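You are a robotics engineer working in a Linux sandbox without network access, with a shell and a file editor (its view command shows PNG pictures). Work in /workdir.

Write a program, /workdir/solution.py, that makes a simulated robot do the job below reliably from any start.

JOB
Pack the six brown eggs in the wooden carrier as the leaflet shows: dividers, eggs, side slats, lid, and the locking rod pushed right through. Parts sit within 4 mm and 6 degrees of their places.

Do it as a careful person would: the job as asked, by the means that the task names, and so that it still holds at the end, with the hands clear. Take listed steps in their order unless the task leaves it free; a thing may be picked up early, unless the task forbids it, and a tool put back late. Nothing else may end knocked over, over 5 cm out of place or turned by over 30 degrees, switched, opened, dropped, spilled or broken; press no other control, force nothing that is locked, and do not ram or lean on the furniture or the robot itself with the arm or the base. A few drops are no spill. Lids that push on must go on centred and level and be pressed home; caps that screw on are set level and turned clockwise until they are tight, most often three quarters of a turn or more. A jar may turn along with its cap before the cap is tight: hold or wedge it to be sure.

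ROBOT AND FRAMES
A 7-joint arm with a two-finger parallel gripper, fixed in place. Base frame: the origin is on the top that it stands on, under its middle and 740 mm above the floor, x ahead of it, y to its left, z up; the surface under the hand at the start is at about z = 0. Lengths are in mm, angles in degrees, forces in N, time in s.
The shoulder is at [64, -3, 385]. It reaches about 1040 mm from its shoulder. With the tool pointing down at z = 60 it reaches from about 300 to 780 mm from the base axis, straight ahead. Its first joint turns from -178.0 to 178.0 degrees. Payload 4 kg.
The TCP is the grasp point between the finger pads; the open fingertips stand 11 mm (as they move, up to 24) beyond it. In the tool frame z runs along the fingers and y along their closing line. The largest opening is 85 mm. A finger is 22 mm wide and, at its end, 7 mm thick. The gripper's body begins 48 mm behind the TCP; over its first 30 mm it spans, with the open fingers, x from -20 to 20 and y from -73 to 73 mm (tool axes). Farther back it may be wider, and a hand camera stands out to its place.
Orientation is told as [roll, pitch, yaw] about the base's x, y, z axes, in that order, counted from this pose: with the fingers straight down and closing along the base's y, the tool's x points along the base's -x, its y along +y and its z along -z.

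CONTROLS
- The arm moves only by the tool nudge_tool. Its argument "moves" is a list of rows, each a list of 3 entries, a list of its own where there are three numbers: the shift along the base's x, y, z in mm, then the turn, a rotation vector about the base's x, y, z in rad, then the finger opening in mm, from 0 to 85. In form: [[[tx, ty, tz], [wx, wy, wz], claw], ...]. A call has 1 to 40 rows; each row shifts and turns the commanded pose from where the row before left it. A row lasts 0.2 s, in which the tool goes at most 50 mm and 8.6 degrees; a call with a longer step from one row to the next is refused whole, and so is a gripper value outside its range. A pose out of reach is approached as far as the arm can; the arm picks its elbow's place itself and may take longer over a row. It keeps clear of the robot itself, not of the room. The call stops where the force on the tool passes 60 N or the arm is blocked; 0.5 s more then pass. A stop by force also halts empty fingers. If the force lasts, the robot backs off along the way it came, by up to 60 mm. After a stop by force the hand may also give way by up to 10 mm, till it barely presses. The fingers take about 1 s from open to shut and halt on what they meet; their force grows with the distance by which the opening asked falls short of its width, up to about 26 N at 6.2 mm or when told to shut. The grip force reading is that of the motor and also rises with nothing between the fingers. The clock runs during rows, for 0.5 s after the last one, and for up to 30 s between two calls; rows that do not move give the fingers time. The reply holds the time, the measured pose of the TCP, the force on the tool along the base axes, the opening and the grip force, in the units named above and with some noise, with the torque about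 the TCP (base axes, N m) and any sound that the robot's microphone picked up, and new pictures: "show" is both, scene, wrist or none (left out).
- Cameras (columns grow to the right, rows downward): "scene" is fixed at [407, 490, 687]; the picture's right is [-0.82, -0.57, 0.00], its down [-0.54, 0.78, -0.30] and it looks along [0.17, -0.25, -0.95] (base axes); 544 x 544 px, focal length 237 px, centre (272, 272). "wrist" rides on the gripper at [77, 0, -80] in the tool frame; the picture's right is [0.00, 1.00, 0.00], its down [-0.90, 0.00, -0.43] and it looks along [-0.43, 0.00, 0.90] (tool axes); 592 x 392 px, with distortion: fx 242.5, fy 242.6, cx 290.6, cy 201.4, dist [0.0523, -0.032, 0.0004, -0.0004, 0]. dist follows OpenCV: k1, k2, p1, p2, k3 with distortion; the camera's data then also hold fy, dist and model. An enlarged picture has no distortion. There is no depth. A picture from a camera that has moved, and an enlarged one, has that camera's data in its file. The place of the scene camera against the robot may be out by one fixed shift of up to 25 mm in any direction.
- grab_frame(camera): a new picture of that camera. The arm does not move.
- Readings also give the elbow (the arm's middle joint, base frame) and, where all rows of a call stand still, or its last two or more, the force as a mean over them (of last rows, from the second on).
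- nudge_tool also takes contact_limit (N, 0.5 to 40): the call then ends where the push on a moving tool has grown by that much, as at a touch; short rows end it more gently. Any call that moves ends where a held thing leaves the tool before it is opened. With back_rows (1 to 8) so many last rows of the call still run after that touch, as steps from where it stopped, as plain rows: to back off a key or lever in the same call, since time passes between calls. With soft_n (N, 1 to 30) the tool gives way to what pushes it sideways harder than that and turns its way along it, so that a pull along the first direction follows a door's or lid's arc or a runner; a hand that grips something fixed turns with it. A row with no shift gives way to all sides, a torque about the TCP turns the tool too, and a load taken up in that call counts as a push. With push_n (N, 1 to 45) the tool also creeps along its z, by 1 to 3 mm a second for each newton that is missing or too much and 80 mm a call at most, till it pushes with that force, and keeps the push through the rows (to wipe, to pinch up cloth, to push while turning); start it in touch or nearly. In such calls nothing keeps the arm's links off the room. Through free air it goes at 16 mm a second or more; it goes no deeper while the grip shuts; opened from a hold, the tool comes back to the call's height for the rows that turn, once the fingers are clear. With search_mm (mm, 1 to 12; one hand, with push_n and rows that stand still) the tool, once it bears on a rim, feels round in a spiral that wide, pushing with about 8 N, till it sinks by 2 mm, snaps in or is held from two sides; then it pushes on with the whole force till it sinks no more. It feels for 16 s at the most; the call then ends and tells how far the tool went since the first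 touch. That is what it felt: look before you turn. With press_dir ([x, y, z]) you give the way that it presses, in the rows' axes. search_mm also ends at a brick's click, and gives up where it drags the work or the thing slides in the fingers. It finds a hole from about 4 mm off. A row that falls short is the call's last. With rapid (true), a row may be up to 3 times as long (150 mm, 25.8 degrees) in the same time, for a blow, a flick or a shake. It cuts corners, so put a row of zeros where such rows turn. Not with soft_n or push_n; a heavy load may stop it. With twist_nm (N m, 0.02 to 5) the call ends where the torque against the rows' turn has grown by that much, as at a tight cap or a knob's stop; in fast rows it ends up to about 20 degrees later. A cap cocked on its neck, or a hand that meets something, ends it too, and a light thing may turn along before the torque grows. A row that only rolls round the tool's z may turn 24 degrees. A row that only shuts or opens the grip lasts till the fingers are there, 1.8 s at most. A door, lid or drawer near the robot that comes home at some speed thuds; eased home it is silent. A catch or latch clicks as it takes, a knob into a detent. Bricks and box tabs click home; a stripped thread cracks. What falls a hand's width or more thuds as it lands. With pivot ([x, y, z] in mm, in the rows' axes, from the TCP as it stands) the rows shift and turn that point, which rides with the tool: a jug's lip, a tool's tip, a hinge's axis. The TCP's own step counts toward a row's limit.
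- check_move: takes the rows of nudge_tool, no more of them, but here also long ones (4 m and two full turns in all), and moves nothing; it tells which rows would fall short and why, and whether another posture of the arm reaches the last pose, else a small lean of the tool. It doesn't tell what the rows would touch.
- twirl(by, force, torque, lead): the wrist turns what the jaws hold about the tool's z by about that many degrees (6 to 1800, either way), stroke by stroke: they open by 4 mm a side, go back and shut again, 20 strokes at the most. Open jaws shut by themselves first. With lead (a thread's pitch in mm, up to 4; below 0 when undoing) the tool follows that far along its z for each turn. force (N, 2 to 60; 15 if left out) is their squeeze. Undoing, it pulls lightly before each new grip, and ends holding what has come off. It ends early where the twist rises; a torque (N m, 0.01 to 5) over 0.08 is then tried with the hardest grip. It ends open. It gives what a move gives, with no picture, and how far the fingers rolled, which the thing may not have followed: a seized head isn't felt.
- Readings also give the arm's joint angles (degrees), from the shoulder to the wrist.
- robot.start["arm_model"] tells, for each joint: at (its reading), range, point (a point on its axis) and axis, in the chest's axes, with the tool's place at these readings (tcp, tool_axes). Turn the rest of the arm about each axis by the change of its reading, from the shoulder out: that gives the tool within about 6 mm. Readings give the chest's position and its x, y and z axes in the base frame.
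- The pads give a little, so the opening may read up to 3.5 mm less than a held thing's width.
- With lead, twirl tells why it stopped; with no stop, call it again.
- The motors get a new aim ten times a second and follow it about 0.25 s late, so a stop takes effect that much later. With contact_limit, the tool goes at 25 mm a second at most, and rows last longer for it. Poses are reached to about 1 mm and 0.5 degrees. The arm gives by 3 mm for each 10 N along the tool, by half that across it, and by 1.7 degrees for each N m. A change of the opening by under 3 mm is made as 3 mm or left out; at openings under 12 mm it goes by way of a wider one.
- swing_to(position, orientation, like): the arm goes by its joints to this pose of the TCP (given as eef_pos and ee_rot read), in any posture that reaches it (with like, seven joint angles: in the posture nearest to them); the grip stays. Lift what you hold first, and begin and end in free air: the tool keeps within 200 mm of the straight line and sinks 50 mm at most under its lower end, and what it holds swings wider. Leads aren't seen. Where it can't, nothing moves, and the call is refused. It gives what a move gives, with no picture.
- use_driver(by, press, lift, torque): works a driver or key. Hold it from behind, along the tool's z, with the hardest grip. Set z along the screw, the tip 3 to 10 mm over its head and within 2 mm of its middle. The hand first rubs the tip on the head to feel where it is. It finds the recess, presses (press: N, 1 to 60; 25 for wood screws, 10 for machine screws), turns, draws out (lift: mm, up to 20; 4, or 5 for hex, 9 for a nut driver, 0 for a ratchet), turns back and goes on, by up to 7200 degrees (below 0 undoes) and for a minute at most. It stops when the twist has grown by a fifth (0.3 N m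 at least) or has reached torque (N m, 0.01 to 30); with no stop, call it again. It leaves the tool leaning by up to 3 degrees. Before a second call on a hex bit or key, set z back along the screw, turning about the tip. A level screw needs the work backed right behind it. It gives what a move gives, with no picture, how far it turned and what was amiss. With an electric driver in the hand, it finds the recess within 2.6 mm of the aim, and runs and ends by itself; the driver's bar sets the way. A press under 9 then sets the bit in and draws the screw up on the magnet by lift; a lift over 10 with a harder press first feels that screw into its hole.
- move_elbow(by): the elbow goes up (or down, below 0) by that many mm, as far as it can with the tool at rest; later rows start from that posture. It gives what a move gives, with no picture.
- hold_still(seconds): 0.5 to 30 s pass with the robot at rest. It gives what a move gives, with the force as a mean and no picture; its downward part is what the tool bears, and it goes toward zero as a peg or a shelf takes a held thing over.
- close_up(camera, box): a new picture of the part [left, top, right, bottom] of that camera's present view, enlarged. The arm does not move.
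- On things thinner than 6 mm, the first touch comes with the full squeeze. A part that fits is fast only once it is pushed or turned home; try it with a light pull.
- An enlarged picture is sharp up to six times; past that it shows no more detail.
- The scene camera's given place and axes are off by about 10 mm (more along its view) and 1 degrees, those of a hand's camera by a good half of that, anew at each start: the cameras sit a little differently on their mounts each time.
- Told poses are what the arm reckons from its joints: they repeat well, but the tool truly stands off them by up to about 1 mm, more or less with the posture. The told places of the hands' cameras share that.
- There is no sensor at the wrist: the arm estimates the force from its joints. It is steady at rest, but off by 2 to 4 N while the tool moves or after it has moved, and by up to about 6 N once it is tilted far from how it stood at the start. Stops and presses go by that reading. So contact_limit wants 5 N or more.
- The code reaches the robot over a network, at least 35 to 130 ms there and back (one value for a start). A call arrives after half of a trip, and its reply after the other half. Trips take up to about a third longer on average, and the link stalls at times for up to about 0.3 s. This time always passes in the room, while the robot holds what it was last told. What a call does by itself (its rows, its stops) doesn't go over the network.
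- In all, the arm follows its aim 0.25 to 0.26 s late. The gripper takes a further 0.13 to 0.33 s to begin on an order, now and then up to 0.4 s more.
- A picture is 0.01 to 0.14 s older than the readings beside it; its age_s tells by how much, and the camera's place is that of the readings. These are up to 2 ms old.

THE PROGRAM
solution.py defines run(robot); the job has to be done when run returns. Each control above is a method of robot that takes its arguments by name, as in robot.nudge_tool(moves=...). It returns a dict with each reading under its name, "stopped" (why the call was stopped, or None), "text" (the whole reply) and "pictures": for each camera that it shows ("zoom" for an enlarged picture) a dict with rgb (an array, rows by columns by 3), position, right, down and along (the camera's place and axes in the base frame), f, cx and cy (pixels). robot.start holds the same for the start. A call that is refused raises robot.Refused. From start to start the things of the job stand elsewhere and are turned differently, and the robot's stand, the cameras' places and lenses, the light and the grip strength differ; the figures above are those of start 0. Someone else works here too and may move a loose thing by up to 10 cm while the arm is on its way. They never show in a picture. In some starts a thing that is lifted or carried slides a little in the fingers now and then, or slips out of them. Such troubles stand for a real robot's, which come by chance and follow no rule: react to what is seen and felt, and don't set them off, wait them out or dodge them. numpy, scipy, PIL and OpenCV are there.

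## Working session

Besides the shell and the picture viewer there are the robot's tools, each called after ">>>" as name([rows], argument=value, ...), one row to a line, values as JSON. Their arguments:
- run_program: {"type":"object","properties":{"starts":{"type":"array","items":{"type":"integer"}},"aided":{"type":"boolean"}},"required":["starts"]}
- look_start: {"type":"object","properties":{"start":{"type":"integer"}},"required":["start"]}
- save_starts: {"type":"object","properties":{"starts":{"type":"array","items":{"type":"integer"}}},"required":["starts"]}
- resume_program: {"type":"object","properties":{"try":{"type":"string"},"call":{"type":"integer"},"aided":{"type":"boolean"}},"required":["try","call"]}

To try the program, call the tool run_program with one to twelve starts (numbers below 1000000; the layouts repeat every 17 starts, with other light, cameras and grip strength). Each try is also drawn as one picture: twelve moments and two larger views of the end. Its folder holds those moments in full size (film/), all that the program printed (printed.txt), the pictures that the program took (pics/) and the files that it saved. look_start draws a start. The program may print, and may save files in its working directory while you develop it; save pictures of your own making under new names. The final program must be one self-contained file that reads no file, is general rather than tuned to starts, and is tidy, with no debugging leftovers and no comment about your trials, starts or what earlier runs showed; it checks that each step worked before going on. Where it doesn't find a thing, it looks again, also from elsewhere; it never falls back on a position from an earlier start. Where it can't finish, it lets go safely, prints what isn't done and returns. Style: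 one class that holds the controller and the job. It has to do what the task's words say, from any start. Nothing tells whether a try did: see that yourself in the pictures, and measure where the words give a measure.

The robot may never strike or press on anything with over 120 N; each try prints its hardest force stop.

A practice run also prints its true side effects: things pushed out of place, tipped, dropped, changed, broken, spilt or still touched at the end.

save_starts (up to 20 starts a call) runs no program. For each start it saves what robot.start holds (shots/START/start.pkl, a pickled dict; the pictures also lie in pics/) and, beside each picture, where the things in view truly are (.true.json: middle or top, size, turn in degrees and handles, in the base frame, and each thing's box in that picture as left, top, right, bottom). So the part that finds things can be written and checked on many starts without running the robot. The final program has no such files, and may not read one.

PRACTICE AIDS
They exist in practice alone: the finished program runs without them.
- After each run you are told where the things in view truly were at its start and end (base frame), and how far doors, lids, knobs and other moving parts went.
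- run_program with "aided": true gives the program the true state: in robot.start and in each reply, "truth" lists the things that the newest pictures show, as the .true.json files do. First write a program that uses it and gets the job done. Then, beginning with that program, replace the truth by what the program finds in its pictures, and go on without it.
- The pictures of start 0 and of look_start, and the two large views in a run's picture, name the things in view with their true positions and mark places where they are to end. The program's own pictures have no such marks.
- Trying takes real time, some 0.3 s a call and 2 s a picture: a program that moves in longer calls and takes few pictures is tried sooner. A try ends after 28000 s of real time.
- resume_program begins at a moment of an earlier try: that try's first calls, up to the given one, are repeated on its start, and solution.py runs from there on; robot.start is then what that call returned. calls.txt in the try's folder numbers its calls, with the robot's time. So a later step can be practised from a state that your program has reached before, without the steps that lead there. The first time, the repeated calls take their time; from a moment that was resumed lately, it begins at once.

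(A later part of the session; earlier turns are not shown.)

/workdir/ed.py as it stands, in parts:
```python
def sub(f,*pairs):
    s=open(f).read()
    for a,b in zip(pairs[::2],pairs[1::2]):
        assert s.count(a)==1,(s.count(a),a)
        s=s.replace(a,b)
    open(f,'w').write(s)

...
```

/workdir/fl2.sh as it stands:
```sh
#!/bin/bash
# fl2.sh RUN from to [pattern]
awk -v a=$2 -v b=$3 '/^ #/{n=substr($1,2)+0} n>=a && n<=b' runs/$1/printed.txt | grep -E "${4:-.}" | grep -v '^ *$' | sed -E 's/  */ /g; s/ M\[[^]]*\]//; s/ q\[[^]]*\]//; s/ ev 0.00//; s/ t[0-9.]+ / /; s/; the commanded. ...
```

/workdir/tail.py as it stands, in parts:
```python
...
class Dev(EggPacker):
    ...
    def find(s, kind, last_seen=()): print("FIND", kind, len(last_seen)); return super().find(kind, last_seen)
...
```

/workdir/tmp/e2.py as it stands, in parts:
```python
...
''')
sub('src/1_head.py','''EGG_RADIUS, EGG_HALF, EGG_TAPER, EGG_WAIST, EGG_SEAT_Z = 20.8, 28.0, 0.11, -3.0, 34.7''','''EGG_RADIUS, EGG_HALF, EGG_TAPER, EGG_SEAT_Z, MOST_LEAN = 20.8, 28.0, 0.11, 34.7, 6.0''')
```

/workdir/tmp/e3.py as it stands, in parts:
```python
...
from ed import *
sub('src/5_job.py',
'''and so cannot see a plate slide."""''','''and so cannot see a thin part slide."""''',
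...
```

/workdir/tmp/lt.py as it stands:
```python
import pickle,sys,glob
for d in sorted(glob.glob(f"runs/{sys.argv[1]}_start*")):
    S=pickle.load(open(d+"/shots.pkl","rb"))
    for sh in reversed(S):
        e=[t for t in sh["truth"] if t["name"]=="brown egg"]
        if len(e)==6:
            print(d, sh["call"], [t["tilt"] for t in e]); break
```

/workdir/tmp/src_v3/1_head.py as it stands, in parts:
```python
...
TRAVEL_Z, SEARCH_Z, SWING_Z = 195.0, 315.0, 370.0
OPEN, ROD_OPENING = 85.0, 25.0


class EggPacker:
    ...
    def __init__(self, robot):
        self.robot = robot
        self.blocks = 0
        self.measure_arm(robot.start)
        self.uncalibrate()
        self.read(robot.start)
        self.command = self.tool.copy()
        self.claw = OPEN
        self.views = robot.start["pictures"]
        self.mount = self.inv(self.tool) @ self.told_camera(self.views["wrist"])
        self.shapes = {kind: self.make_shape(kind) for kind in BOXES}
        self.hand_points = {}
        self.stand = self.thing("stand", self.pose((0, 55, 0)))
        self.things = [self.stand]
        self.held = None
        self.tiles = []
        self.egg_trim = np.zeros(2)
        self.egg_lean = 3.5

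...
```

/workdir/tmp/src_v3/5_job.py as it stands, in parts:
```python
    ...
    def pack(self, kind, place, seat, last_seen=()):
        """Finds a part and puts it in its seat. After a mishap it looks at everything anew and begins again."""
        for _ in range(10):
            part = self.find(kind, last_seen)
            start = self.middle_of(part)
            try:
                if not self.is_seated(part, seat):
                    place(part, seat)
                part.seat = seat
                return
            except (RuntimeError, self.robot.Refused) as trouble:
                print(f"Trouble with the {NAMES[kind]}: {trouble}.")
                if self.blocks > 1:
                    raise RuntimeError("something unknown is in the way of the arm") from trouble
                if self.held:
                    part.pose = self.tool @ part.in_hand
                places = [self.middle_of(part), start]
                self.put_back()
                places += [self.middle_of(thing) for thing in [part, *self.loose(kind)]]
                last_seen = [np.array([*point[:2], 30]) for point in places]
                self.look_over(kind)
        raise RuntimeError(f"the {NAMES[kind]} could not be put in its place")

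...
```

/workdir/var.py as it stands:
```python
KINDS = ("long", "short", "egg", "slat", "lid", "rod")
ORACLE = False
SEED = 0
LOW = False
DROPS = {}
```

```bash
cd /workdir; ./fl2.sh 036_start115 148 320 'swing|nudge|TRUTH short|Trouble|REFUSED|noted short|fit short|FIND|RESULT' 175 | awk '/^ #/{n=substr($1,2)+0} (n>=155 && n<=163) || (n>=205 && n<=262) || !/^ #/' | head -120
```

```text
 fit short [47] approach sup 0.7 ev 0.7 d[0.4 -0.2 -0.0 -0.0 -0. 0. ] -> [326.3 -228.0 10.4 42.4 -0.0 1.4 ] 
 #155 nudge p[302.2,-252.4,92.0] r[-1.5,22.2,-138.1] F[1.2,-1.1,2.1] w23.9 g0.1 
 fit short [48] approach sup 0.9 ev 1.0 d[-0.1 0.0 -0.1 0.0 -0. 0. ] -> [326.2 -228.1 10.3 42.5 -0.0 1.4 ] 
 #157 nudge p[304.2,-250.3,63.9] r[-1.5,22.3,-138.1] F[-0.4,0.0,2.4] w23.9 g0.1 
 #158 nudge p[310.1,-244.9,44.1] r[-1.5,22.3,-138.0] F[0.9,-1.9,1.8] w23.9 g0.1 
 #159 nudge p[309.8,-245.0,43.9] r[-1.5,22.2,-138.1] F[1.1,-2.0,1.4] w3.9 g22.2 
 #160 nudge p[309.8,-245.3,83.8] r[-1.5,22.2,-138.1] F[1.2,-1.4,1.9] w0.0 g20.8 stopped in row 7: the held thing left the tool
Trouble with the short divider: the arm did not get to [310. -245. 84.] (stopped in row 7: the held thing left the tool
 #161 nudge p[309.8,-245.3,83.6] r[-1.5,22.2,-138.1] F[1.3,-1.4,2.0] w9.9 g0.2 
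 #162 nudge p[299.1,-256.4,121.1] r[-1.5,22.2,-138.1] F[1.7,-1.1,0.8] w9.9 g0.0 
 #163 nudge p[299.0,-256.1,195.4] r[-1.5,22.2,-138.1] F[1.8,-0.8,2.2] w9.9 g0.1 
 noted short [325.4 -228.8 10.5 43.1 -0.0 1.3]
 noted short [353.6 -258.4 10.5 42.4 -0.0 -1.5]
 #205 swing p[721.8,314.6,315.8] r[0.0,9.9,-163.2] F[1.8,-2.6,1.0] w84.8 g0.1 
FIND short 5
 #207 nudge p[720.8,315.1,315.7] r[0.0,9.9,-163.2] F[2.1,-3.0,1.8] w23.9 g0.1 
 #208 swing p[736.8,145.0,314.3] r[-0.2,12.2,-158.8] F[0.1,-1.1,0.3] w23.9 g0.0 
 #209 swing p[702.7,-6.5,312.0] r[-0.6,13.9,-154.9] F[0.7,0.1,1.9] w23.9 g0.1 
 #210 swing p[582.8,-173.9,309.6] r[-1.0,17.0,-148.4] F[2.7,-2.3,2.7] w23.9 g0.1 
 #211 swing p[444.1,-245.9,308.0] r[-1.1,19.7,-143.1] F[0.7,-3.0,1.0] w23.9 g0.0 
 #212 swing p[301.1,-253.5,305.5] r[-1.6,21.9,-137.6] F[1.1,-2.3,0.1] w23.9 g0.0 
 #213 swing p[300.7,-253.6,195.3] r[-1.3,22.2,-137.4] F[-0.6,-2.3,1.2] w23.9 g0.0 
 #214 nudge p[301.3,-254.2,171.8] r[-1.3,22.1,-137.4] F[-0.6,-0.3,1.4] w23.9 g0.0 
 fit short [63] approach sup 0.7 ev 0.7 d[0.5 0.0 -0.0 0.1 0. -0. ] -> [325.7 -228.4 10.5 43.2 -0.0 1.3] 
 #216 nudge p[301.7,-253.7,91.8] r[-1.3,22.1,-137.4] F[1.3,-2.3,2.4] w23.9 g0.0 
 fit short [64] approach sup 0.8 ev 1.0 d[-0.0 -0.1 -0.1 0.0 -0. -0.0] -> [325.8 -228.6 10.3 43.2 -0.0 1.3] 
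 #218 nudge p[303.7,-251.6,64.0] r[-1.3,22.1,-137.4] F[1.1,-0.5,2.5] w23.9 g0.1 
 #219 nudge p[309.5,-245.7,44.1] r[-1.3,22.1,-137.4] F[0.8,-1.2,2.3] w23.9 g0.0 
 #220 nudge p[309.5,-245.7,44.1] r[-1.3,22.1,-137.4] F[1.1,-0.9,2.6] w3.9 g22.9 
 #221 nudge p[309.4,-246.1,83.9] r[-1.3,22.1,-137.4] F[0.6,-1.9,0.7] w3.9 g22.2 
 #222 nudge p[309.2,-246.3,195.6] r[-1.3,22.1,-137.4] F[0.8,-2.8,0.7] w3.9 g22.6 
 #223 swing p[440.3,-143.1,195.4] r[-1.0,21.9,-155.6] F[-0.1,-0.6,0.4] w3.9 g22.3 
 #224 swing p[477.4,-42.6,195.4] r[-0.8,22.3,-171.9] F[1.4,-3.3,2.7] w3.9 g22.4 
 #225 swing p[472.0,2.9,195.0] r[-0.3,21.8,-179.3] F[-0.2,-3.5,1.3] w3.9 g23.2 
 #226 swing p[466.6,16.5,194.7] r[-0.2,21.7,177.8] F[1.0,-3.0,1.4] w3.9 g22.7 
 #227 swing p[459.5,30.5,195.4] r[-0.3,21.8,175.2] F[0.0,-2.1,0.1] w3.9 g22.6 
 #228 swing p[389.6,92.8,195.0] r[0.1,22.0,159.5] F[0.0,-0.8,-0.5] w3.9 g23.1 
 TRUTH short divider [412,85,173] -20.0 176
 fit short [65,66,67] see_held sup 0.5 d[-0.4 -0.1 -0.2 -0.0 0.0 0.0] -> [411.1 84.4 161.0 -20.5 0.1 -0.0] hand [9.0 -0.1 -40.0 -0.0 22.0 0. ]
 fit short [65,66,67] see_held sup 0.8 d[-1.4 -0.1 -2.2 -0. 4.0 0. ] -> [410.2 84.7 158.9 -20.4 4.0 -0.1 ] hand [7.3 -0.1 -41.5 -0.0 26.0 -0. ]
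 fit short [65,66] see_held sup 0.8 d[0.2 -0. -0. -0. 0. 0. ] -> [410.5 84.6 158.9 -20.4 4.0 -0.1 ] hand [7.6 -0.1 -41.7 -0.0 26.0 -0. ]
 #232 swing p[387.6,93.0,195.3] r[0.0,26.1,159.2] F[1.6,-1.5,2.5] w3.9 g22.0 
 TRUTH short divider [411,84,174] -21.0 180
 fit short [68,69,70] see_held sup 0.8 d[-0.1 -0.1 -0.1 -0.0 -0.0 -0.0] -> [410.6 83.9 160.8 -20.7 -0.0 -0.0] hand [7.4 -0.1 -41.7 -0.0 26.0 -0.0]
 fit short [68,69,70] see_held sup 0.8 d[-0.1 -0.1 -0.2 -0.0 -0.0 -0. ] -> [410.6 83.9 160.7 -20.7 -0.0 -0.0] hand [7.3 -0.1 -41.8 -0.0 25.9 -0. ]
 fit short [68,69] see_held sup 0.8 d[-0.0 -0.1 -0. -0. 0. 0. ] -> [410.7 83.9 160.9 -20.7 0.0 -0.0] hand [7.6 -0.1 -41.7 -0. 26.0 -0. ]
Trouble with the short divider: it lies too far askew in the fingers.
REFUSED swing_to {'position': [459.6,50.6,195.1],'orientation': [-0.4,26.0,172.5],'like': [14.0,23.7,0.0,137.0,-59.4,-10.4,39.5 it found no way there; nothing moved
 #237 nudge p[386.9,93.2,277.0] r[0.0,26.0,159.2] F[1.7,-2.8,-0.2] w3.9 g22.6 
 #238 swing p[416.3,251.1,310.8] r[-30.6,24.0,159.8] F[0.6,-1.7,1.6] w3.9 g22.6 
 #239 swing p[416.6,250.8,310.5] r[-30.6,24.0,159.8] F[0.0,-1.7,0.8] w3.9 g22.7 
 #240 swing p[459.1,50.4,194.9] r[-0.5,26.1,172.4] F[2.4,-1.6,2.5] w3.9 g22.7 
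 #241 swing p[469.7,38.5,194.8] r[-0.3,26.2,175.0] F[0.5,-1.6,1.5] w3.9 g22.3 
 #242 swing p[478.2,25.2,195.3] r[-0.6,26.3,177.6] F[-0.1,-1.2,1.4] w3.9 g22.1 
 #243 swing p[485.1,11.0,194.8] r[-0.5,26.2,-179.5] F[0.7,-1.4,2.7] w3.9 g23.0 
 #244 swing p[489.9,-4.3,195.1] r[-0.4,26.2,-177.3] F[1.5,-2.2,1.4] w3.9 g22.5 
 #245 swing p[492.9,-19.8,195.1] r[-0.5,26.3,-174.3] F[1.3,-1.7,2.4] w3.9 g22.2 
 #246 swing p[494.4,-36.4,195.5] r[-0.4,26.3,-171.7] F[-0.1,-1.3,1.6] w3.9 g21.9 
 #247 swing p[489.8,-70.4,195.4] r[-0.8,26.1,-166.4] F[0.8,-3.1,1.9] w3.9 g22.5 
REFUSED swing_to {'position': [439.9,-157.5,195.3],'orientation': [-1.1,26.1,-153.2],'like': [-40.7,28.7,0.0,124.4,-56.7,29.6,118.7 it found no way there; nothing moved
 #249 nudge p[489.1,-70.6,276.3] r[-0.8,26.2,-166.3] F[0.9,-2.5,1.3] w3.9 g22.8 
 #250 swing p[550.2,-175.3,321.7] r[22.7,35.6,-164.0] F[1.8,-1.7,0.5] w3.9 g22.6 
 #251 swing p[550.7,-175.7,322.1] r[22.7,35.7,-164.0] F[2.0,-2.9,2.2] w3.9 g22.8 
REFUSED swing_to {'position': [439.9,-157.5,195.3],'orientation': [-1.1,26.1,-153.2],'like': [-40.7,28.7,0.0,124.4,-56.7,29.6,118.7 it found no way there; nothing moved
 #253 nudge p[440.6,-158.2,195.3] r[-1.1,26.1,-153.3] F[-0.1,-0.9,3.2] w3.9 g22.6 
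 #254 swing p[423.2,-174.8,195.3] r[-1.2,25.7,-150.8] F[-0.7,-1.9,1.5] w3.9 g22.2 
REFUSED swing_to {'position': [308.5,-246.4,195.3],'orientation': [-1.5,26.1,-137.4],'like': [-65.9,31.2,0.0,118.4,-34.4,46.2,136.5 it found no way there; nothing moved
 #256 nudge p[423.1,-175.0,277.0] r[-1.0,26.4,-150.6] F[1.5,-1.5,1.0] w3.9 g22.6 
 #257 swing p[458.2,-396.8,330.4] r[40.2,17.1,-154.1] F[-0.1,-4.0,-0.9] w3.9 g22.7 
 #258 swing p[458.0,-396.7,329.9] r[40.6,17.4,-154.0] F[1.8,-4.3,2.5] w3.9 g22.6 
REFUSED swing_to {'position': [308.5,-246.4,195.3],'orientation': [-1.5,26.1,-137.4],'like': [-65.9,31.2,0.0,118.4,-34.4,46.2,136.5 it found no way there; nothing moved
 #260 nudge p[308.7,-246.5,195.6] r[-1.2,26.2,-137.2] F[0.3,-2.0,2.9] w3.9 g22.9 
 #261 nudge p[308.5,-248.5,135.2] r[-1.1,26.2,-137.2] F[-1.1,0.1,2.1] w3.9 g22.8 
 #262 nudge p[308.6,-248.2,55.7] r[-1.1,26.2,-137.2] F[0.3,-0.3,3.8] w3.9 g22.8 
 noted short [325.7 -229.1 10.6 43.2 -0. 1.3]
 noted short [354.1 -258.5 10.7 42.6 0.0 -1.8 ]
FIND short 5
 fit short [76] approach sup 0.8 ev 0.7 d[0.4 -0.4 -0.0 -0.0 0. 0. ] -> [326.4 -229.1 10.6 43.1 -0. 1.3] 
 fit short [77] approach sup 0.7 ev 0.8 d[-0.4 0.2 -0.0 0.0 -0. -0.0] -> [325.9 -229.2 10.5 43.1 -0. 1.3] 
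 fit short [78,79,80] see_held sup 0.8 d[0. -0.1 -0.0 -0.0 -0.0 0. ] -> [411.7 83.9 161.4 -20.7 -0.0 -0.1 ] hand [10.2 -0.1 -40.6 -0.0 21.7 -0.0]
 fit short [78,79,80] see_held sup 0.8 d[0.0 -0.1 -0.1 -0. -0.0 0. ] -> [411.7 83.8 161.3 -20.7 -0.0 -0.1 ] hand [10.2 -0.1 -40.7 -0.0 21.7 -0. ]
 fit short [78,79] see_held sup 0.7 d[0.2 -0.1 -0. -0. 0. 0. ] -> [411.9 83.8 161.5 -20.7 -0.0 -0.1 ] hand [10.4 -0.1 -40.6 -0. 21.7 -0. ]
 TRUTH short divider [411,85,62] -21.0 180
 fit short [81,82,83] see_held sup 0.8 d[-0.0 -0.1 -0.1 0. -0. -0.0] -> [411.1 84.1 48.5 -20.7 0.0 -0.1] hand [10.3 -0.1 -40.7 0. 21.7 -0.0]
 fit short [81,82,83] see_held sup 0.8 d[0.0 -0.1 -0.3 -0. -0.1 -0. ] -> [411.3 84.1 48.3 -20.7 -0.1 -0.1] hand [10.3 -0.1 -41.0 -0. 21.6 -0. ]
 fit short [81,82] see_held sup 0.7 d[-0.1 -0.1 -0. -0. 0. 0. ] -> [411.1 84.1 48.6 -20.7 0.0 -0.1] hand [10.3 -0.1 -40.6 -0. 21.7 0. ]
 TRUTH short divider [412,85,26] -21.0 180
 fit short [84,85] check_seated sup 0.7 ev 0.6 d[-0.0 0.0 0.1 -0.1 0.0 0.2] -> [411.2 83.7 12.2 -20.8 0.0 0.2] 
RESULT short [-0.0 0.0 0.1 -0.1 0.0 0.2] call 317
FIND short 0
```

```bash
cd /workdir; cat > tmp/e4.py <<'EOF'
import sys; sys.path.insert(0,'.')
from ed import *
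sub('src/1_head.py','''        self.blocks = 0
''','''        self.blocks = self.mishaps = 0
''','''OPEN, ROD_OPENING = 85.0, 25.0
''','''OPEN, ROD_OPENING = 85.0, 25.0
MOST_MISHAPS = 18
''')
sub('src/5_job.py','''        for _ in range(10):
            part = self.find(kind, last_seen)''','''        while self.mishaps < MOST_MISHAPS:
            part = self.find(kind, last_seen)''',
'''                if self.blocks > 1:
''','''                self.mishaps += 1
                if self.blocks > 1:
''')
EOF
python3 tmp/e4.py; ./mk.sh tail.py var.py
```

```text
(no output)
```

>>> run_program(starts=[129,130,131,132,133,134,135,136,137,138], aided=true)

```text
start 129: the program ran to its end; ended at 1157 s after 699 calls; force stops 0; side effects: none; picture: runs/037_start129/film.png
truly, at the start (base frame, mm): egg carrier middle [488.0, 32.0, 64.0], turned 47.0 degrees; long divider middle [332.0, -226.0, 24.0], turned 44.0 degrees; short divider middle [388.0, -283.0, 24.0], turned 44.0 degrees; side slat middle [304.0, -197.0, 26.0], turned 44.0 degrees; short divider middle [360.0, -254.0, 24.0], turned 44.0 degrees; side slat middle [276.0, -169.0, 26.0], turned 44.0 degrees; brown egg middle [692.0, 107.0, 37.0], turned 45.0 degrees; brown egg middle [745.0, 160.0, 37.0], turned 45.0 degrees; brown egg middle [798.0, 212.0, 37.0], turned 45.0 degrees; brown egg middle [745.0, 53.0, 37.0], turned 45.0 degrees; brown egg middle [798.0, 106.0, 37.0], turned 45.0 degrees; brown egg middle [851.0, 159.0, 37.0], turned 45.0 degrees; carrier lid middle [685.0, 340.0, 15.0], turned 53.0 degrees; locking rod middle [227.0, -60.0, 28.0], turned -21.0 degrees; slotted board middle [332.0, -226.0, 9.0], turned 44.0 degrees
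truly, at the end (base frame, mm): egg carrier middle [488.0, 32.0, 64.0], turned 47.0 degrees; side slat middle [445.0, 73.0, 56.0], turned 46.0 degrees; carrier lid middle [488.0, 32.0, 87.0], turned 46.0 degrees; locking rod middle [485.0, 29.0, 109.0], turned 137.0 degrees; carrier leaflet middle [386.0, 352.0, 133.0], turned 50.0 degrees; rod rest middle [226.0, -61.0, 15.0], turned 69.0 degrees; slotted board middle [332.0, -226.0, 9.0], turned 44.0 degrees; egg board middle [771.0, 133.0, 7.0], turned 45.0 degrees

start 130: the program ran to its end; ended at 1165 s after 707 calls; force stops 0; side effects: none; picture: runs/037_start130/film.png
truly, at the start (base frame, mm): egg carrier middle [495.0, 8.0, 64.0], turned 24.0 degrees; long divider middle [337.0, -190.0, 24.0], turned 56.0 degrees; short divider middle [403.0, -235.0, 24.0], turned 56.0 degrees; side slat middle [304.0, -168.0, 26.0], turned 56.0 degrees; short divider middle [370.0, -213.0, 24.0], turned 56.0 degrees; side slat middle [271.0, -145.0, 26.0], turned 56.0 degrees; brown egg middle [690.0, 117.0, 37.0], turned 57.0 degrees; brown egg middle [730.0, 180.0, 37.0], turned 57.0 degrees; brown egg middle [771.0, 243.0, 37.0], turned 57.0 degrees; brown egg middle [753.0, 76.0, 37.0], turned 57.0 degrees; brown egg middle [793.0, 139.0, 37.0], turned 57.0 degrees; brown egg middle [834.0, 202.0, 37.0], turned 57.0 degrees; carrier lid middle [621.0, 311.0, 15.0], turned 46.0 degrees; locking rod middle [186.0, -72.0, 28.0], turned -52.0 degrees; carrier leaflet middle [276.0, 265.0, 133.0], turned 43.0 degrees
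truly, at the end (base frame, mm): egg carrier middle [495.0, 8.0, 64.0], turned 24.0 degrees; side slat middle [520.0, -47.0, 56.0], turned 24.0 degrees; carrier lid middle [495.0, 9.0, 87.0], turned 24.0 degrees; locking rod middle [491.0, 6.0, 109.0], turned 114.0 degrees; carrier leaflet middle [276.0, 265.0, 133.0], turned 43.0 degrees; slotted board middle [337.0, -190.0, 9.0], turned 56.0 degrees; egg board middle [762.0, 159.0, 7.0], turned 57.0 degrees; rod rest middle [185.0, -73.0, 15.0], turned 38.0 degrees

start 131: the program ran to its end; ended at 1146 s after 714 calls; force stops 0; side effects: none; picture: runs/037_start131/film.png
truly, at the start (base frame, mm): egg carrier middle [468.0, 121.0, 64.0], turned 47.0 degrees; long divider middle [340.0, -176.0, 24.0], turned 59.0 degrees; short divider middle [409.0, -217.0, 24.0], turned 59.0 degrees; side slat middle [305.0, -156.0, 26.0], turned 59.0 degrees; short divider middle [374.0, -196.0, 24.0], turned 59.0 degrees; side slat middle [271.0, -135.0, 26.0], turned 59.0 degrees; brown egg middle [636.0, 167.0, 37.0], turned 45.0 degrees; brown egg middle [689.0, 220.0, 37.0], turned 45.0 degrees; brown egg middle [743.0, 273.0, 37.0], turned 45.0 degrees; brown egg middle [689.0, 114.0, 37.0], turned 45.0 degrees; brown egg middle [742.0, 167.0, 37.0], turned 45.0 degrees; brown egg middle [796.0, 219.0, 37.0], turned 45.0 degrees; carrier lid middle [633.0, 361.0, 15.0], turned 38.0 degrees; locking rod middle [257.0, -40.0, 28.0], turned -45.0 degrees; carrier leaflet middle [268.0, 300.0, 133.0], turned 41.0 degrees
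truly, at the end (base frame, mm): egg carrier middle [469.0, 121.0, 64.0], turned 46.0 degrees; side slat middle [425.0, 163.0, 56.0], turned -134.0 degrees; carrier lid middle [469.0, 121.0, 87.0], turned 46.0 degrees; locking rod middle [466.0, 118.0, 109.0], turned 136.0 degrees; carrier leaflet middle [268.0, 300.0, 133.0], turned 41.0 degrees; rod rest middle [256.0, -41.0, 15.0], turned 45.0 degrees; egg board middle [715.0, 193.0, 7.0], turned 45.0 degrees; slotted board middle [340.0, -176.0, 9.0], turned 59.0 degrees

start 132: the program ran to its end; ended at 1424 s after 894 calls; force stops 0; side effects: none; picture: runs/037_start132/film.png
truly, at the start (base frame, mm): egg carrier middle [487.0, 74.0, 64.0], turned 68.0 degrees; long divider middle [300.0, -199.0, 24.0], turned 43.0 degrees; short divider middle [354.0, -258.0, 24.0], turned 43.0 degrees; side slat middle [273.0, -169.0, 26.0], turned 43.0 degrees; short divider middle [327.0, -228.0, 24.0], turned 43.0 degrees; side slat middle [246.0, -140.0, 26.0], turned 43.0 degrees; brown egg middle [665.0, 166.0, 37.0], turned 55.0 degrees; brown egg middle [708.0, 227.0, 37.0], turned 55.0 degrees; brown egg middle [752.0, 288.0, 37.0], turned 55.0 degrees; brown egg middle [726.0, 122.0, 37.0], turned 55.0 degrees; brown egg middle [770.0, 184.0, 37.0], turned 55.0 degrees; brown egg middle [813.0, 245.0, 37.0], turned 55.0 degrees; carrier lid middle [604.0, 343.0, 15.0], turned 42.0 degrees; locking rod middle [225.0, 14.0, 28.0], turned -48.0 degrees; egg board middle [739.0, 205.0, 7.0], turned 55.0 degrees; rod rest middle [224.0, 14.0, 15.0], turned 42.0 degrees
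truly, at the end (base frame, mm): egg carrier middle [488.0, 75.0, 64.0], turned 68.0 degrees; side slat middle [432.0, 97.0, 56.0], turned 68.0 degrees; carrier lid middle [488.0, 75.0, 87.0], turned 68.0 degrees; locking rod middle [486.0, 71.0, 109.0], turned 158.0 degrees; carrier leaflet middle [281.0, 326.0, 133.0], turned 48.0 degrees; rod rest middle [223.0, 16.0, 15.0], turned 44.0 degrees; egg board middle [739.0, 205.0, 7.0], turned 55.0 degrees; slotted board middle [300.0, -199.0, 9.0], turned 43.0 degrees

start 133: the program ran to its end; ended at 1185 s after 720 calls; force stops 0; side effects: none; picture: runs/037_start133/film.png
truly, at the start (base frame, mm): egg carrier middle [480.0, 89.0, 64.0], turned 71.0 degrees; long divider middle [300.0, -210.0, 24.0], turned 55.0 degrees; short divider middle [366.0, -256.0, 24.0], turned 55.0 degrees; side slat middle [267.0, -188.0, 26.0], turned 55.0 degrees; short divider middle [333.0, -233.0, 24.0], turned 55.0 degrees; side slat middle [234.0, -165.0, 26.0], turned 55.0 degrees; brown egg middle [666.0, 166.0, 37.0], turned 55.0 degrees; brown egg middle [709.0, 227.0, 37.0], turned 55.0 degrees; brown egg middle [753.0, 288.0, 37.0], turned 55.0 degrees; brown egg middle [727.0, 122.0, 37.0], turned 55.0 degrees; brown egg middle [771.0, 184.0, 37.0], turned 55.0 degrees; brown egg middle [814.0, 245.0, 37.0], turned 55.0 degrees; carrier lid middle [587.0, 320.0, 15.0], turned 47.0 degrees; locking rod middle [198.0, -43.0, 28.0], turned -56.0 degrees; carrier leaflet middle [258.0, 281.0, 133.0], turned 50.0 degrees; rod rest middle [197.0, -43.0, 15.0], turned 35.0 degrees
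truly, at the end (base frame, mm): egg carrier middle [480.0, 90.0, 64.0], turned 71.0 degrees; side slat middle [423.0, 110.0, 56.0], turned -109.0 degrees; carrier lid middle [481.0, 89.0, 87.0], turned 71.0 degrees; locking rod middle [478.0, 85.0, 109.0], turned 160.0 degrees; carrier leaflet middle [258.0, 281.0, 133.0], turned 50.0 degrees; rod rest middle [197.0, -43.0, 15.0], turned 34.0 degrees; egg board middle [740.0, 205.0, 7.0], turned 55.0 degrees; slotted board middle [300.0, -210.0, 9.0], turned 55.0 degrees

start 134: the program ran to its end; ended at 1293 s after 803 calls; force stops 0; side effects: none; picture: runs/037_start134/film.png
truly, at the start (base frame, mm): egg carrier middle [487.0, 83.0, 64.0], turned 50.0 degrees; long divider middle [325.0, -191.0, 24.0], turned 39.0 degrees; short divider middle [376.0, -253.0, 24.0], turned 39.0 degrees; side slat middle [300.0, -160.0, 26.0], turned 39.0 degrees; short divider middle [351.0, -222.0, 24.0], turned 39.0 degrees; side slat middle [274.0, -129.0, 26.0], turned 39.0 degrees; brown egg middle [658.0, 166.0, 37.0], turned 37.0 degrees; brown egg middle [718.0, 211.0, 37.0], turned 37.0 degrees; brown egg middle [778.0, 256.0, 37.0], turned 37.0 degrees; brown egg middle [703.0, 106.0, 37.0], turned 37.0 degrees; brown egg middle [763.0, 151.0, 37.0], turned 37.0 degrees; brown egg middle [823.0, 196.0, 37.0], turned 37.0 degrees; carrier lid middle [621.0, 329.0, 15.0], turned 38.0 degrees; locking rod middle [195.0, -125.0, 28.0], turned -45.0 degrees; slotted board middle [325.0, -191.0, 9.0], turned 39.0 degrees; rod rest middle [194.0, -125.0, 15.0], turned 45.0 degrees
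truly, at the end (base frame, mm): egg carrier middle [488.0, 84.0, 64.0], turned 51.0 degrees; side slat middle [441.0, 122.0, 56.0], turned 50.0 degrees; carrier lid middle [488.0, 84.0, 87.0], turned 50.0 degrees; locking rod middle [486.0, 80.0, 109.0], turned 141.0 degrees; carrier leaflet middle [258.0, 292.0, 133.0], turned 43.0 degrees; egg board middle [740.0, 181.0, 7.0], turned 37.0 degrees; slotted board middle [325.0, -191.0, 9.0], turned 39.0 degrees; rod rest middle [194.0, -125.0, 15.0], turned 45.0 degrees

start 135: the program ran to its end; ended at 1227 s after 717 calls; force stops 0; side effects: none; picture: runs/037_start135/film.png
truly, at the start (base frame, mm): egg carrier middle [452.0, 74.0, 64.0], turned 34.0 degrees; long divider middle [325.0, -144.0, 24.0], turned 54.0 degrees; short divider middle [390.0, -191.0, 24.0], turned 54.0 degrees; side slat middle [293.0, -120.0, 26.0], turned 54.0 degrees; short divider middle [358.0, -167.0, 24.0], turned 54.0 degrees; side slat middle [261.0, -97.0, 26.0], turned 54.0 degrees; brown egg middle [644.0, 154.0, 37.0], turned 52.0 degrees; brown egg middle [690.0, 213.0, 37.0], turned 52.0 degrees; brown egg middle [736.0, 272.0, 37.0], turned 52.0 degrees; brown egg middle [703.0, 108.0, 37.0], turned 52.0 degrees; brown egg middle [749.0, 167.0, 37.0], turned 52.0 degrees; brown egg middle [795.0, 226.0, 37.0], turned 52.0 degrees; carrier lid middle [574.0, 333.0, 15.0], turned 46.0 degrees; locking rod middle [202.0, -56.0, 28.0], turned -42.0 degrees; slotted board middle [325.0, -144.0, 9.0], turned 54.0 degrees
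truly, at the end (base frame, mm): egg carrier middle [453.0, 75.0, 64.0], turned 34.0 degrees; side slat middle [419.0, 125.0, 56.0], turned 34.0 degrees; carrier lid middle [453.0, 75.0, 87.0], turned 34.0 degrees; locking rod middle [449.0, 73.0, 109.0], turned 124.0 degrees; carrier leaflet middle [259.0, 304.0, 133.0], turned 49.0 degrees; slotted board middle [326.0, -144.0, 9.0], turned 54.0 degrees; rod rest middle [201.0, -56.0, 15.0], turned 48.0 degrees; egg board middle [719.0, 190.0, 7.0], turned 52.0 degrees

start 136: the program ran to its end; ended at 1272 s after 745 calls; force stops 0; side effects: none; picture: runs/037_start136/film.png
truly, at the start (base frame, mm): egg carrier middle [544.0, 83.0, 64.0], turned 24.0 degrees; long divider middle [366.0, -116.0, 24.0], turned 66.0 degrees; short divider middle [439.0, -148.0, 24.0], turned 66.0 degrees; side slat middle [329.0, -99.0, 26.0], turned 66.0 degrees; short divider middle [403.0, -132.0, 24.0], turned 66.0 degrees; side slat middle [293.0, -83.0, 26.0], turned 66.0 degrees; brown egg middle [672.0, 210.0, 37.0], turned 47.0 degrees; brown egg middle [723.0, 265.0, 37.0], turned 47.0 degrees; brown egg middle [774.0, 320.0, 37.0], turned 47.0 degrees; brown egg middle [726.0, 159.0, 37.0], turned 47.0 degrees; brown egg middle [778.0, 214.0, 37.0], turned 47.0 degrees; brown egg middle [829.0, 269.0, 37.0], turned 47.0 degrees; carrier lid middle [623.0, 415.0, 15.0], turned 21.0 degrees; locking rod middle [292.0, 64.0, 28.0], turned -44.0 degrees; slotted board middle [366.0, -116.0, 9.0], turned 66.0 degrees; rod rest middle [291.0, 64.0, 15.0], turned 46.0 degrees
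truly, at the end (base frame, mm): egg carrier middle [545.0, 83.0, 64.0], turned 24.0 degrees; side slat middle [521.0, 138.0, 56.0], turned 24.0 degrees; carrier lid middle [545.0, 83.0, 87.0], turned 24.0 degrees; locking rod middle [541.0, 82.0, 109.0], turned 114.0 degrees; carrier leaflet middle [278.0, 243.0, 133.0], turned 45.0 degrees; rod rest middle [291.0, 64.0, 15.0], turned 46.0 degrees; egg board middle [750.0, 239.0, 7.0], turned 47.0 degrees; slotted board middle [366.0, -116.0, 9.0], turned 66.0 degrees

start 137: the program ran to its end; ended at 1390 s after 920 calls; force stops 0; side effects: none; picture: runs/037_start137/film.png
truly, at the start (base frame, mm): egg carrier middle [451.0, 47.0, 64.0], turned 51.0 degrees; long divider middle [326.0, -171.0, 24.0], turned 49.0 degrees; short divider middle [387.0, -223.0, 24.0], turned 49.0 degrees; side slat middle [296.0, -145.0, 26.0], turned 49.0 degrees; short divider middle [356.0, -197.0, 24.0], turned 49.0 degrees; side slat middle [265.0, -119.0, 26.0], turned 49.0 degrees; brown egg middle [648.0, 182.0, 37.0], turned 31.0 degrees; brown egg middle [712.0, 222.0, 37.0], turned 31.0 degrees; brown egg middle [776.0, 261.0, 37.0], turned 31.0 degrees; brown egg middle [687.0, 119.0, 37.0], turned 31.0 degrees; brown egg middle [751.0, 158.0, 37.0], turned 31.0 degrees; brown egg middle [815.0, 197.0, 37.0], turned 31.0 degrees; carrier lid middle [628.0, 348.0, 15.0], turned 45.0 degrees; locking rod middle [252.0, 22.0, 28.0], turned -48.0 degrees; carrier leaflet middle [300.0, 288.0, 133.0], turned 46.0 degrees; rod rest middle [251.0, 21.0, 15.0], turned 42.0 degrees
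truly, at the end (base frame, mm): egg carrier middle [451.0, 46.0, 64.0], turned 51.0 degrees; side slat middle [498.0, 8.0, 56.0], turned 51.0 degrees; carrier lid middle [451.0, 45.0, 87.0], turned 51.0 degrees; locking rod middle [448.0, 42.0, 109.0], turned 141.0 degrees; carrier leaflet middle [300.0, 288.0, 133.0], turned 46.0 degrees; rod rest middle [251.0, 21.0, 15.0], turned 42.0 degrees; slotted board middle [326.0, -171.0, 9.0], turned 49.0 degrees; egg board middle [731.0, 189.0, 7.0], turned 31.0 degrees

start 138: the program ran to its end; ended at 1256 s after 796 calls; force stops 0; side effects: none; picture: runs/037_start138/film.png
truly, at the start (base frame, mm): egg carrier middle [503.0, 100.0, 64.0], turned 40.0 degrees; long divider middle [360.0, -98.0, 24.0], turned 71.0 degrees; short divider middle [435.0, -125.0, 24.0], turned 71.0 degrees; side slat middle [322.0, -85.0, 26.0], turned 71.0 degrees; short divider middle [398.0, -112.0, 24.0], turned 71.0 degrees; side slat middle [284.0, -72.0, 26.0], turned 71.0 degrees; brown egg middle [679.0, 211.0, 37.0], turned 42.0 degrees; brown egg middle [735.0, 261.0, 37.0], turned 42.0 degrees; brown egg middle [791.0, 311.0, 37.0], turned 42.0 degrees; brown egg middle [729.0, 155.0, 37.0], turned 42.0 degrees; brown egg middle [785.0, 205.0, 37.0], turned 42.0 degrees; brown egg middle [841.0, 255.0, 37.0], turned 42.0 degrees; carrier lid middle [603.0, 317.0, 15.0], turned 44.0 degrees; locking rod middle [208.0, 0.0, 28.0], turned -42.0 degrees; carrier leaflet middle [307.0, 294.0, 133.0], turned 45.0 degrees
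truly, at the end (base frame, mm): egg carrier middle [502.0, 100.0, 64.0], turned 40.0 degrees; side slat middle [541.0, 55.0, 56.0], turned 40.0 degrees; carrier lid middle [503.0, 100.0, 87.0], turned 40.0 degrees; locking rod middle [499.0, 97.0, 109.0], turned 130.0 degrees; carrier leaflet middle [307.0, 294.0, 133.0], turned 45.0 degrees; slotted board middle [360.0, -98.0, 9.0], turned 71.0 degrees; rod rest middle [207.0, 0.0, 15.0], turned 48.0 degrees; egg board middle [760.0, 233.0, 7.0], turned 42.0 degrees
```

```bash
cd /workdir; rm -rf tmp/src_v3; cp -r src tmp/src_v3; python3 ev.py 037 600 | sed 's/.printed.txt//'; python3 tmp/lt.py 037
```

```text
037_start129 +long122 +short155 +short194 +egg247 +egg289 +egg333 +egg375 +egg419 +egg464 +slat534 +slat573 +lid618 +rod698 DONE
037_start130 +long120 +short155 +short191 +egg242 +egg284 +egg327 +egg370 +egg416 +egg467 +slat536 +slat579 +lid623 +rod706 DONE
037_start131 +long124 +short161 +short202 +egg255 +egg299 +egg340 +egg387 +egg430 +egg475 +slat547 +slat585 +lid630 +rod713 DONE
037_start132 +long111 +short150 +short189 +egg243 +egg289 +egg335 +egg385 +egg430 +egg473 +slat544 +slat597 +lid643 T700:keeps sliding in fingers. [238,29,32]y123t86 T778:keeps sliding in fingers. [252,44,31]y123t86 +rod893 DONE
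037_start133 +long114 +short152 +short192 +egg247 +egg292 +egg335 +egg378 +egg421 +egg467 +slat549 +slat593 +lid636 +rod719 DONE
037_start134 +long113 +short153 +short196 +egg259 +egg302 +egg347 +egg392 +egg471 +egg516 +slat584 +slat629 T647:is no longer where was. [487,85,174]y51t0 +lid711 +rod802 DONE
037_start135 +long122 +short159 +short199 +egg255 +egg299 +egg342 +egg383 +egg426 +egg475 +slat547 +slat588 +lid631 +rod716 DONE
037_start136 +long121 +short155 +short191 +egg241 +egg286 +egg328 +egg373 +egg448 +egg492 +slat578 +slat617 +lid666 +rod744 DONE
037_start137 +long114 +short152 +short191 +egg319 +egg364 +egg441 +egg483 +egg527 +egg613 +egg677 +slat748 +slat787 +lid836 +rod919 DONE
037_start138 +long117 +short153 +short192 +egg243 +egg318 +egg394 +egg438 +egg519 +egg564 +slat633 +slat671 +lid714 +rod795 DONE
runs/037_start129 698 [1, 1, 1, 2, 2, 1]
runs/037_start130 706 [3, 3, 1, 3, 0, 2]
runs/037_start131 713 [1, 3, 2, 1, 2, 1]
runs/037_start132 893 [2, 1, 1, 2, 2, 2]
runs/037_start133 719 [3, 2, 1, 3, 1, 1]
runs/037_start134 802 [4, 2, 3, 1, 2, 3]
runs/037_start135 716 [2, 1, 1, 3, 0, 2]
runs/037_start136 744 [2, 1, 1, 1, 1, 1]
runs/037_start137 919 [4, 3, 2, 0, 1, 2]
runs/037_start138 795 [3, 4, 1, 4, 2, 0]
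```

```bash
cd /workdir && cat mk.sh && wc -l src/*.py && ls runs | tail -20 && ./fl2.sh 037_start132 643 700 'fit rod|TRUTH lock|Trouble|slid' 170 | head -80
```

```text
#!/bin/bash
cat src/[0-9]*.py "$@" > solution.py && python3 -m py_compile solution.py
   328 src/1_head.py
   215 src/2_motion.py
   260 src/3_vision.py
   251 src/4_find.py
   789 src/5_job.py
  1843 total
034_start125
034_start126
035_start120
035_start121
036_start115
036_start120
036_start126
036_start127
036_start128
036_start55
037_start129
037_start130
037_start131
037_start132
037_start133
037_start134
037_start135
037_start136
037_start137
037_start138
 fit rod [224] approach sup 0.9 d[-0.1 -0.4 -0.7 0.1 -0.3 -0. ] -> [225.4 13.4 27.2 41.6 -0.3 24. ] 
 fit rod [225] approach sup 0.8 ev 0.6 d[0.6 0.2 0.9 -0.0 0.2 -0. ] -> [226.0 13.7 28.2 41.7 -0.0 24. ] 
 TRUTH locking rod [473,35,230] -148.0 115
 TRUTH locking rod [405,-130,181] 158.0 90
 fit rod [228,229,230] see_held sup 0.9 d[-0.5 -0.0 0.1 0. -0.0 0. ] -> [405.2 -130.3 181.4 68. -0.1 -0.2] hand [9.4 -0.0 -13.8 0. 0.2 0. ]
 fit rod [228,229,230] see_held sup 0.9 d[-0.8 -0.0 0.1 -0.0 0.0 0. ] -> [405.1 -130.6 181.4 67.9 -0.0 -0.2] hand [9.1 -0.0 -13.9 -0.0 0.3 -0. ]
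 fit rod [228,229,230] see_held sup 0.9 d[-0.8 -0.0 0.0 -0.0 -0.0 0. ] -> [405.0 -130.6 181.3 67.9 -0.1 -0.2] hand [9.1 -0.0 -14.0 -0.0 0.2 -0. ]
 TRUTH locking rod [405,-129,110] 158.0 90
 fit rod [231,232,233] see_held sup 0.9 d[-0.0 -0.0 0.3 -0.0 -0.0 0. ] -> [405.0 -129.3 110.3 67.9 -0.1 -0.1] hand [9.1 -0.0 -13.7 -0.0 0.2 -0. ]
 fit rod [231,232,233] see_held sup 0.9 d[-3.0 -0.0 0.5 -0.0 0.0 -0. ] -> [403.9 -132.1 110.5 67.9 -0.0 -0.1] hand [6.0 -0.0 -13.4 -0.0 0.3 -0. ]
 fit rod [231,232,233] see_held sup 0.9 d[-3.3 -0.1 0.0 -0. -0.0 0. ] -> [403.8 -132.3 110.0 67.9 -0.1 -0.1] hand [5.7 -0.1 -13.9 -0. 0.2 -0. ]
 TRUTH locking rod [407,-127,110] 158.0 90
 fit rod [234,235,236] see_held sup 0.9 d[-0.0 -0.0 0.1 -0.0 0.0 0. ] -> [405.4 -130.0 110.3 67.9 -0.1 -0.2] hand [5.7 -0.0 -13.8 -0.0 0.2 -0. ]
 fit rod [234,235,236] see_held sup 0.9 d[-2.7 -0.0 0.2 -0.0 0.0 0. ] -> [404.4 -132.6 110.5 67.9 -0.0 -0.2] hand [3.0 -0.0 -13.6 -0.0 0.3 -0. ]
 fit rod [234,235,236] see_held sup 0.9 d[-2.7 -0.0 0.0 -0. 0. 0. ] -> [404.4 -132.6 110.2 67.9 -0.1 -0.2] hand [3.0 -0.0 -13.9 -0. 0.2 -0. ]
 TRUTH locking rod [408,-124,110] 158.0 90
 fit rod [237,238,239] see_held sup 0.9 d[-0.0 -0.0 0.1 -0.0 0.0 0. ] -> [405.4 -130.0 110.3 67.9 -0.1 -0.2] hand [3.0 -0.0 -13.8 -0.0 0.2 -0. ]
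 fit rod [237,238,239] see_held sup 0.9 d[-2.8 -0.0 0.3 -0.0 0.1 -0. ] -> [404.3 -132.6 110.5 67.9 -0.0 -0.2] hand [0.2 -0.0 -13.6 -0.0 0.3 -0. ]
 fit rod [237,238,239] see_held sup 0.9 d[-2.7 -0.1 0.0 -0. 0. -0. ] -> [404.4 -132.5 110.2 67.9 -0.1 -0.2] hand [0.2 -0.1 -13.9 -0. 0.2 -0. ]
 TRUTH locking rod [409,-121,109] 158.0 90
 fit rod [240,241,242] see_held sup 0.9 d[0.0 -0.0 0.1 -0.0 0.0 0. ] -> [405.5 -130.1 109.9 67.9 -0.1 -0.2] hand [0.3 -0.0 -13.7 -0.0 0.2 -0. ]
 fit rod [240,241,242] see_held sup 0.9 d[-3.0 -0.0 0.4 -0.0 0.1 -0. ] -> [404.4 -133.0 110.1 67.9 -0.0 -0.2] hand [-2.7 -0.0 -13.5 -0.0 0.3 -0. ]
 fit rod [240,241,242] see_held sup 0.9 d[-3.1 -0.1 0.0 -0.0 -0.0 0. ] -> [404.4 -133.0 109.7 67.9 -0.1 -0.2] hand [-2.8 -0.1 -13.8 -0.0 0.2 -0. ]
 TRUTH locking rod [410,-118,110] 158.0 90
 fit rod [243,244,245] see_held sup 0.9 d[0.0 -0.0 0.2 -0.0 0. 0. ] -> [405.2 -129.6 110.4 67.9 -0.1 -0.2] hand [-2.8 -0.0 -13.6 -0.0 0.2 -0. ]
 fit rod [243,244,245] see_held sup 0.9 d[-2.8 -0.0 0.5 -0.0 0.1 -0. ] -> [404.1 -132.3 110.6 67.9 -0.0 -0.2] hand [-5.6 -0.0 -13.3 -0.0 0.3 -0. ]
 fit rod [243,244,245] see_held sup 0.9 d[-3.0 -0.0 0.0 -0. -0.0 0. ] -> [404.0 -132.4 110.1 67.9 -0.1 -0.2] hand [-5.8 -0.0 -13.8 -0. 0.2 -0. ]
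 TRUTH locking rod [411,-115,110] 159.0 90
 fit rod [246,247,248] see_held sup 0.9 d[0.0 -0.0 0.0 -0.0 0.0 0. ] -> [405.4 -129.4 110.2 67.9 -0.1 -0.2] hand [-5.8 -0.0 -13.7 -0.0 0.2 -0. ]
 fit rod [246,247,248] see_held sup 0.9 d[-3.3 -0.0 0.2 -0.0 0.1 -0. ] -> [404.2 -132.5 110.4 67.9 -0.0 -0.2] hand [-9.2 -0.0 -13.5 -0.0 0.3 -0. ]
 fit rod [246,247,248] see_held sup 0.9 d[-3.3 -0.0 0.0 -0. 0. 0. ] -> [404.2 -132.5 110.1 67.9 -0.1 -0.2] hand [-9.2 -0.0 -13.8 -0. 0.2 -0. ]
Trouble with the locking rod: it keeps sliding in the fingers.
```

```bash
cd /workdir && grep -n "def " src/5_job.py
```

```text
3:    def refine(self, thing, shots, spread, span, least=0.45):
10:    def set_carrier(self, pose):
16:    def see_carrier(self, shots, play=4):
33:    def study_carrier(self):
54:    def find_carrier(self):
68:    def check_carrier(self):
74:    def resting_spread(self, part, play):
79:    def approach(self, part, grasp, opening, spread=None):
89:    def take(self, part, tool, thickness):
111:    def depth_beside(self, plate, tool):
116:    def feel_ground(self, plate):
122:    def holding(self):
125:    def square_held(self):
133:    def lift(self, by):
136:    def let_go(self, opening):
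143:    def farthest_shift(self, part, pose):
147:    def edge_on(self, tool):
152:    def held_shots(self, zoom):
162:    def shows_carrier(self, shot):
166:    def see_held(self, zoom):
199:    def over(self, seat, by=0.0):
203:    def bring(self, seat, by, zoom):
223:    def is_seated(self, part, seat):
230:    def check_seated(self, part, seat):
240:    def plate_grasps(self, plate, seat):
249:    def plate_hold(self, plate, pose, grasps):
256:    def fallen_plate_grips(self, plate, pose):
268:    def flat_at(self, plate, point):
273:    def laid_flat(self, plate, shift):
281:    def drag(self, plate):
303:    def lay_on_post(self, plate, grasps):
339:    def place_plate(self, plate, seat):
373:    def enter_slat(self, seat, sweep):
375:        def entering(depth, along, across, turn):
389:    def egg_grasp(self, egg, heading, tilt, roll=0.0):
395:    def upright_egg(self, egg, heading):
400:    def place_egg(self, egg, seat):
420:    def see_eggs(self, eggs):
429:    def straighten_eggs(self):
443:    def on_board(self, egg):
447:    def study_egg(self, egg):
459:    def fetch_egg(self, egg, seat):
479:    def carry_low(self, target):
491:    def fallen_egg_grasp(self, egg):
493:        def cost(grip):
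507:    def stand_egg(self, egg):
531:    def regrip_egg(self, egg):
544:    def over_cup(self, seat):
558:    def seat_egg(self, seat):
571:    def place_lid(self, lid, seat):
595:    def rod_seat(self, tip, pitch=0.0, yaw=0.0):
599:    def tip_of(self, pose):
603:    def threaded(self, thing):
608:    def unrolled(self, pose):
611:    def rolled(self, pose, grasp, rod, room):
617:    def rod_grasp(self, rod):
629:    def place_rod(self, rod, seat):
639:    def start_rod(self, rod):
666:    def feed_rod(self, rod, seat, zoom):
678:    def see_rod(self, rod):
694:    def advance_rod(self, rod, tip):
718:    def put_back(self):
730:    def pack(self, kind, place, seat, last_seen=()):
754:    def look_over(self, kind):
767:    def run(self):
788:def run(robot):
```

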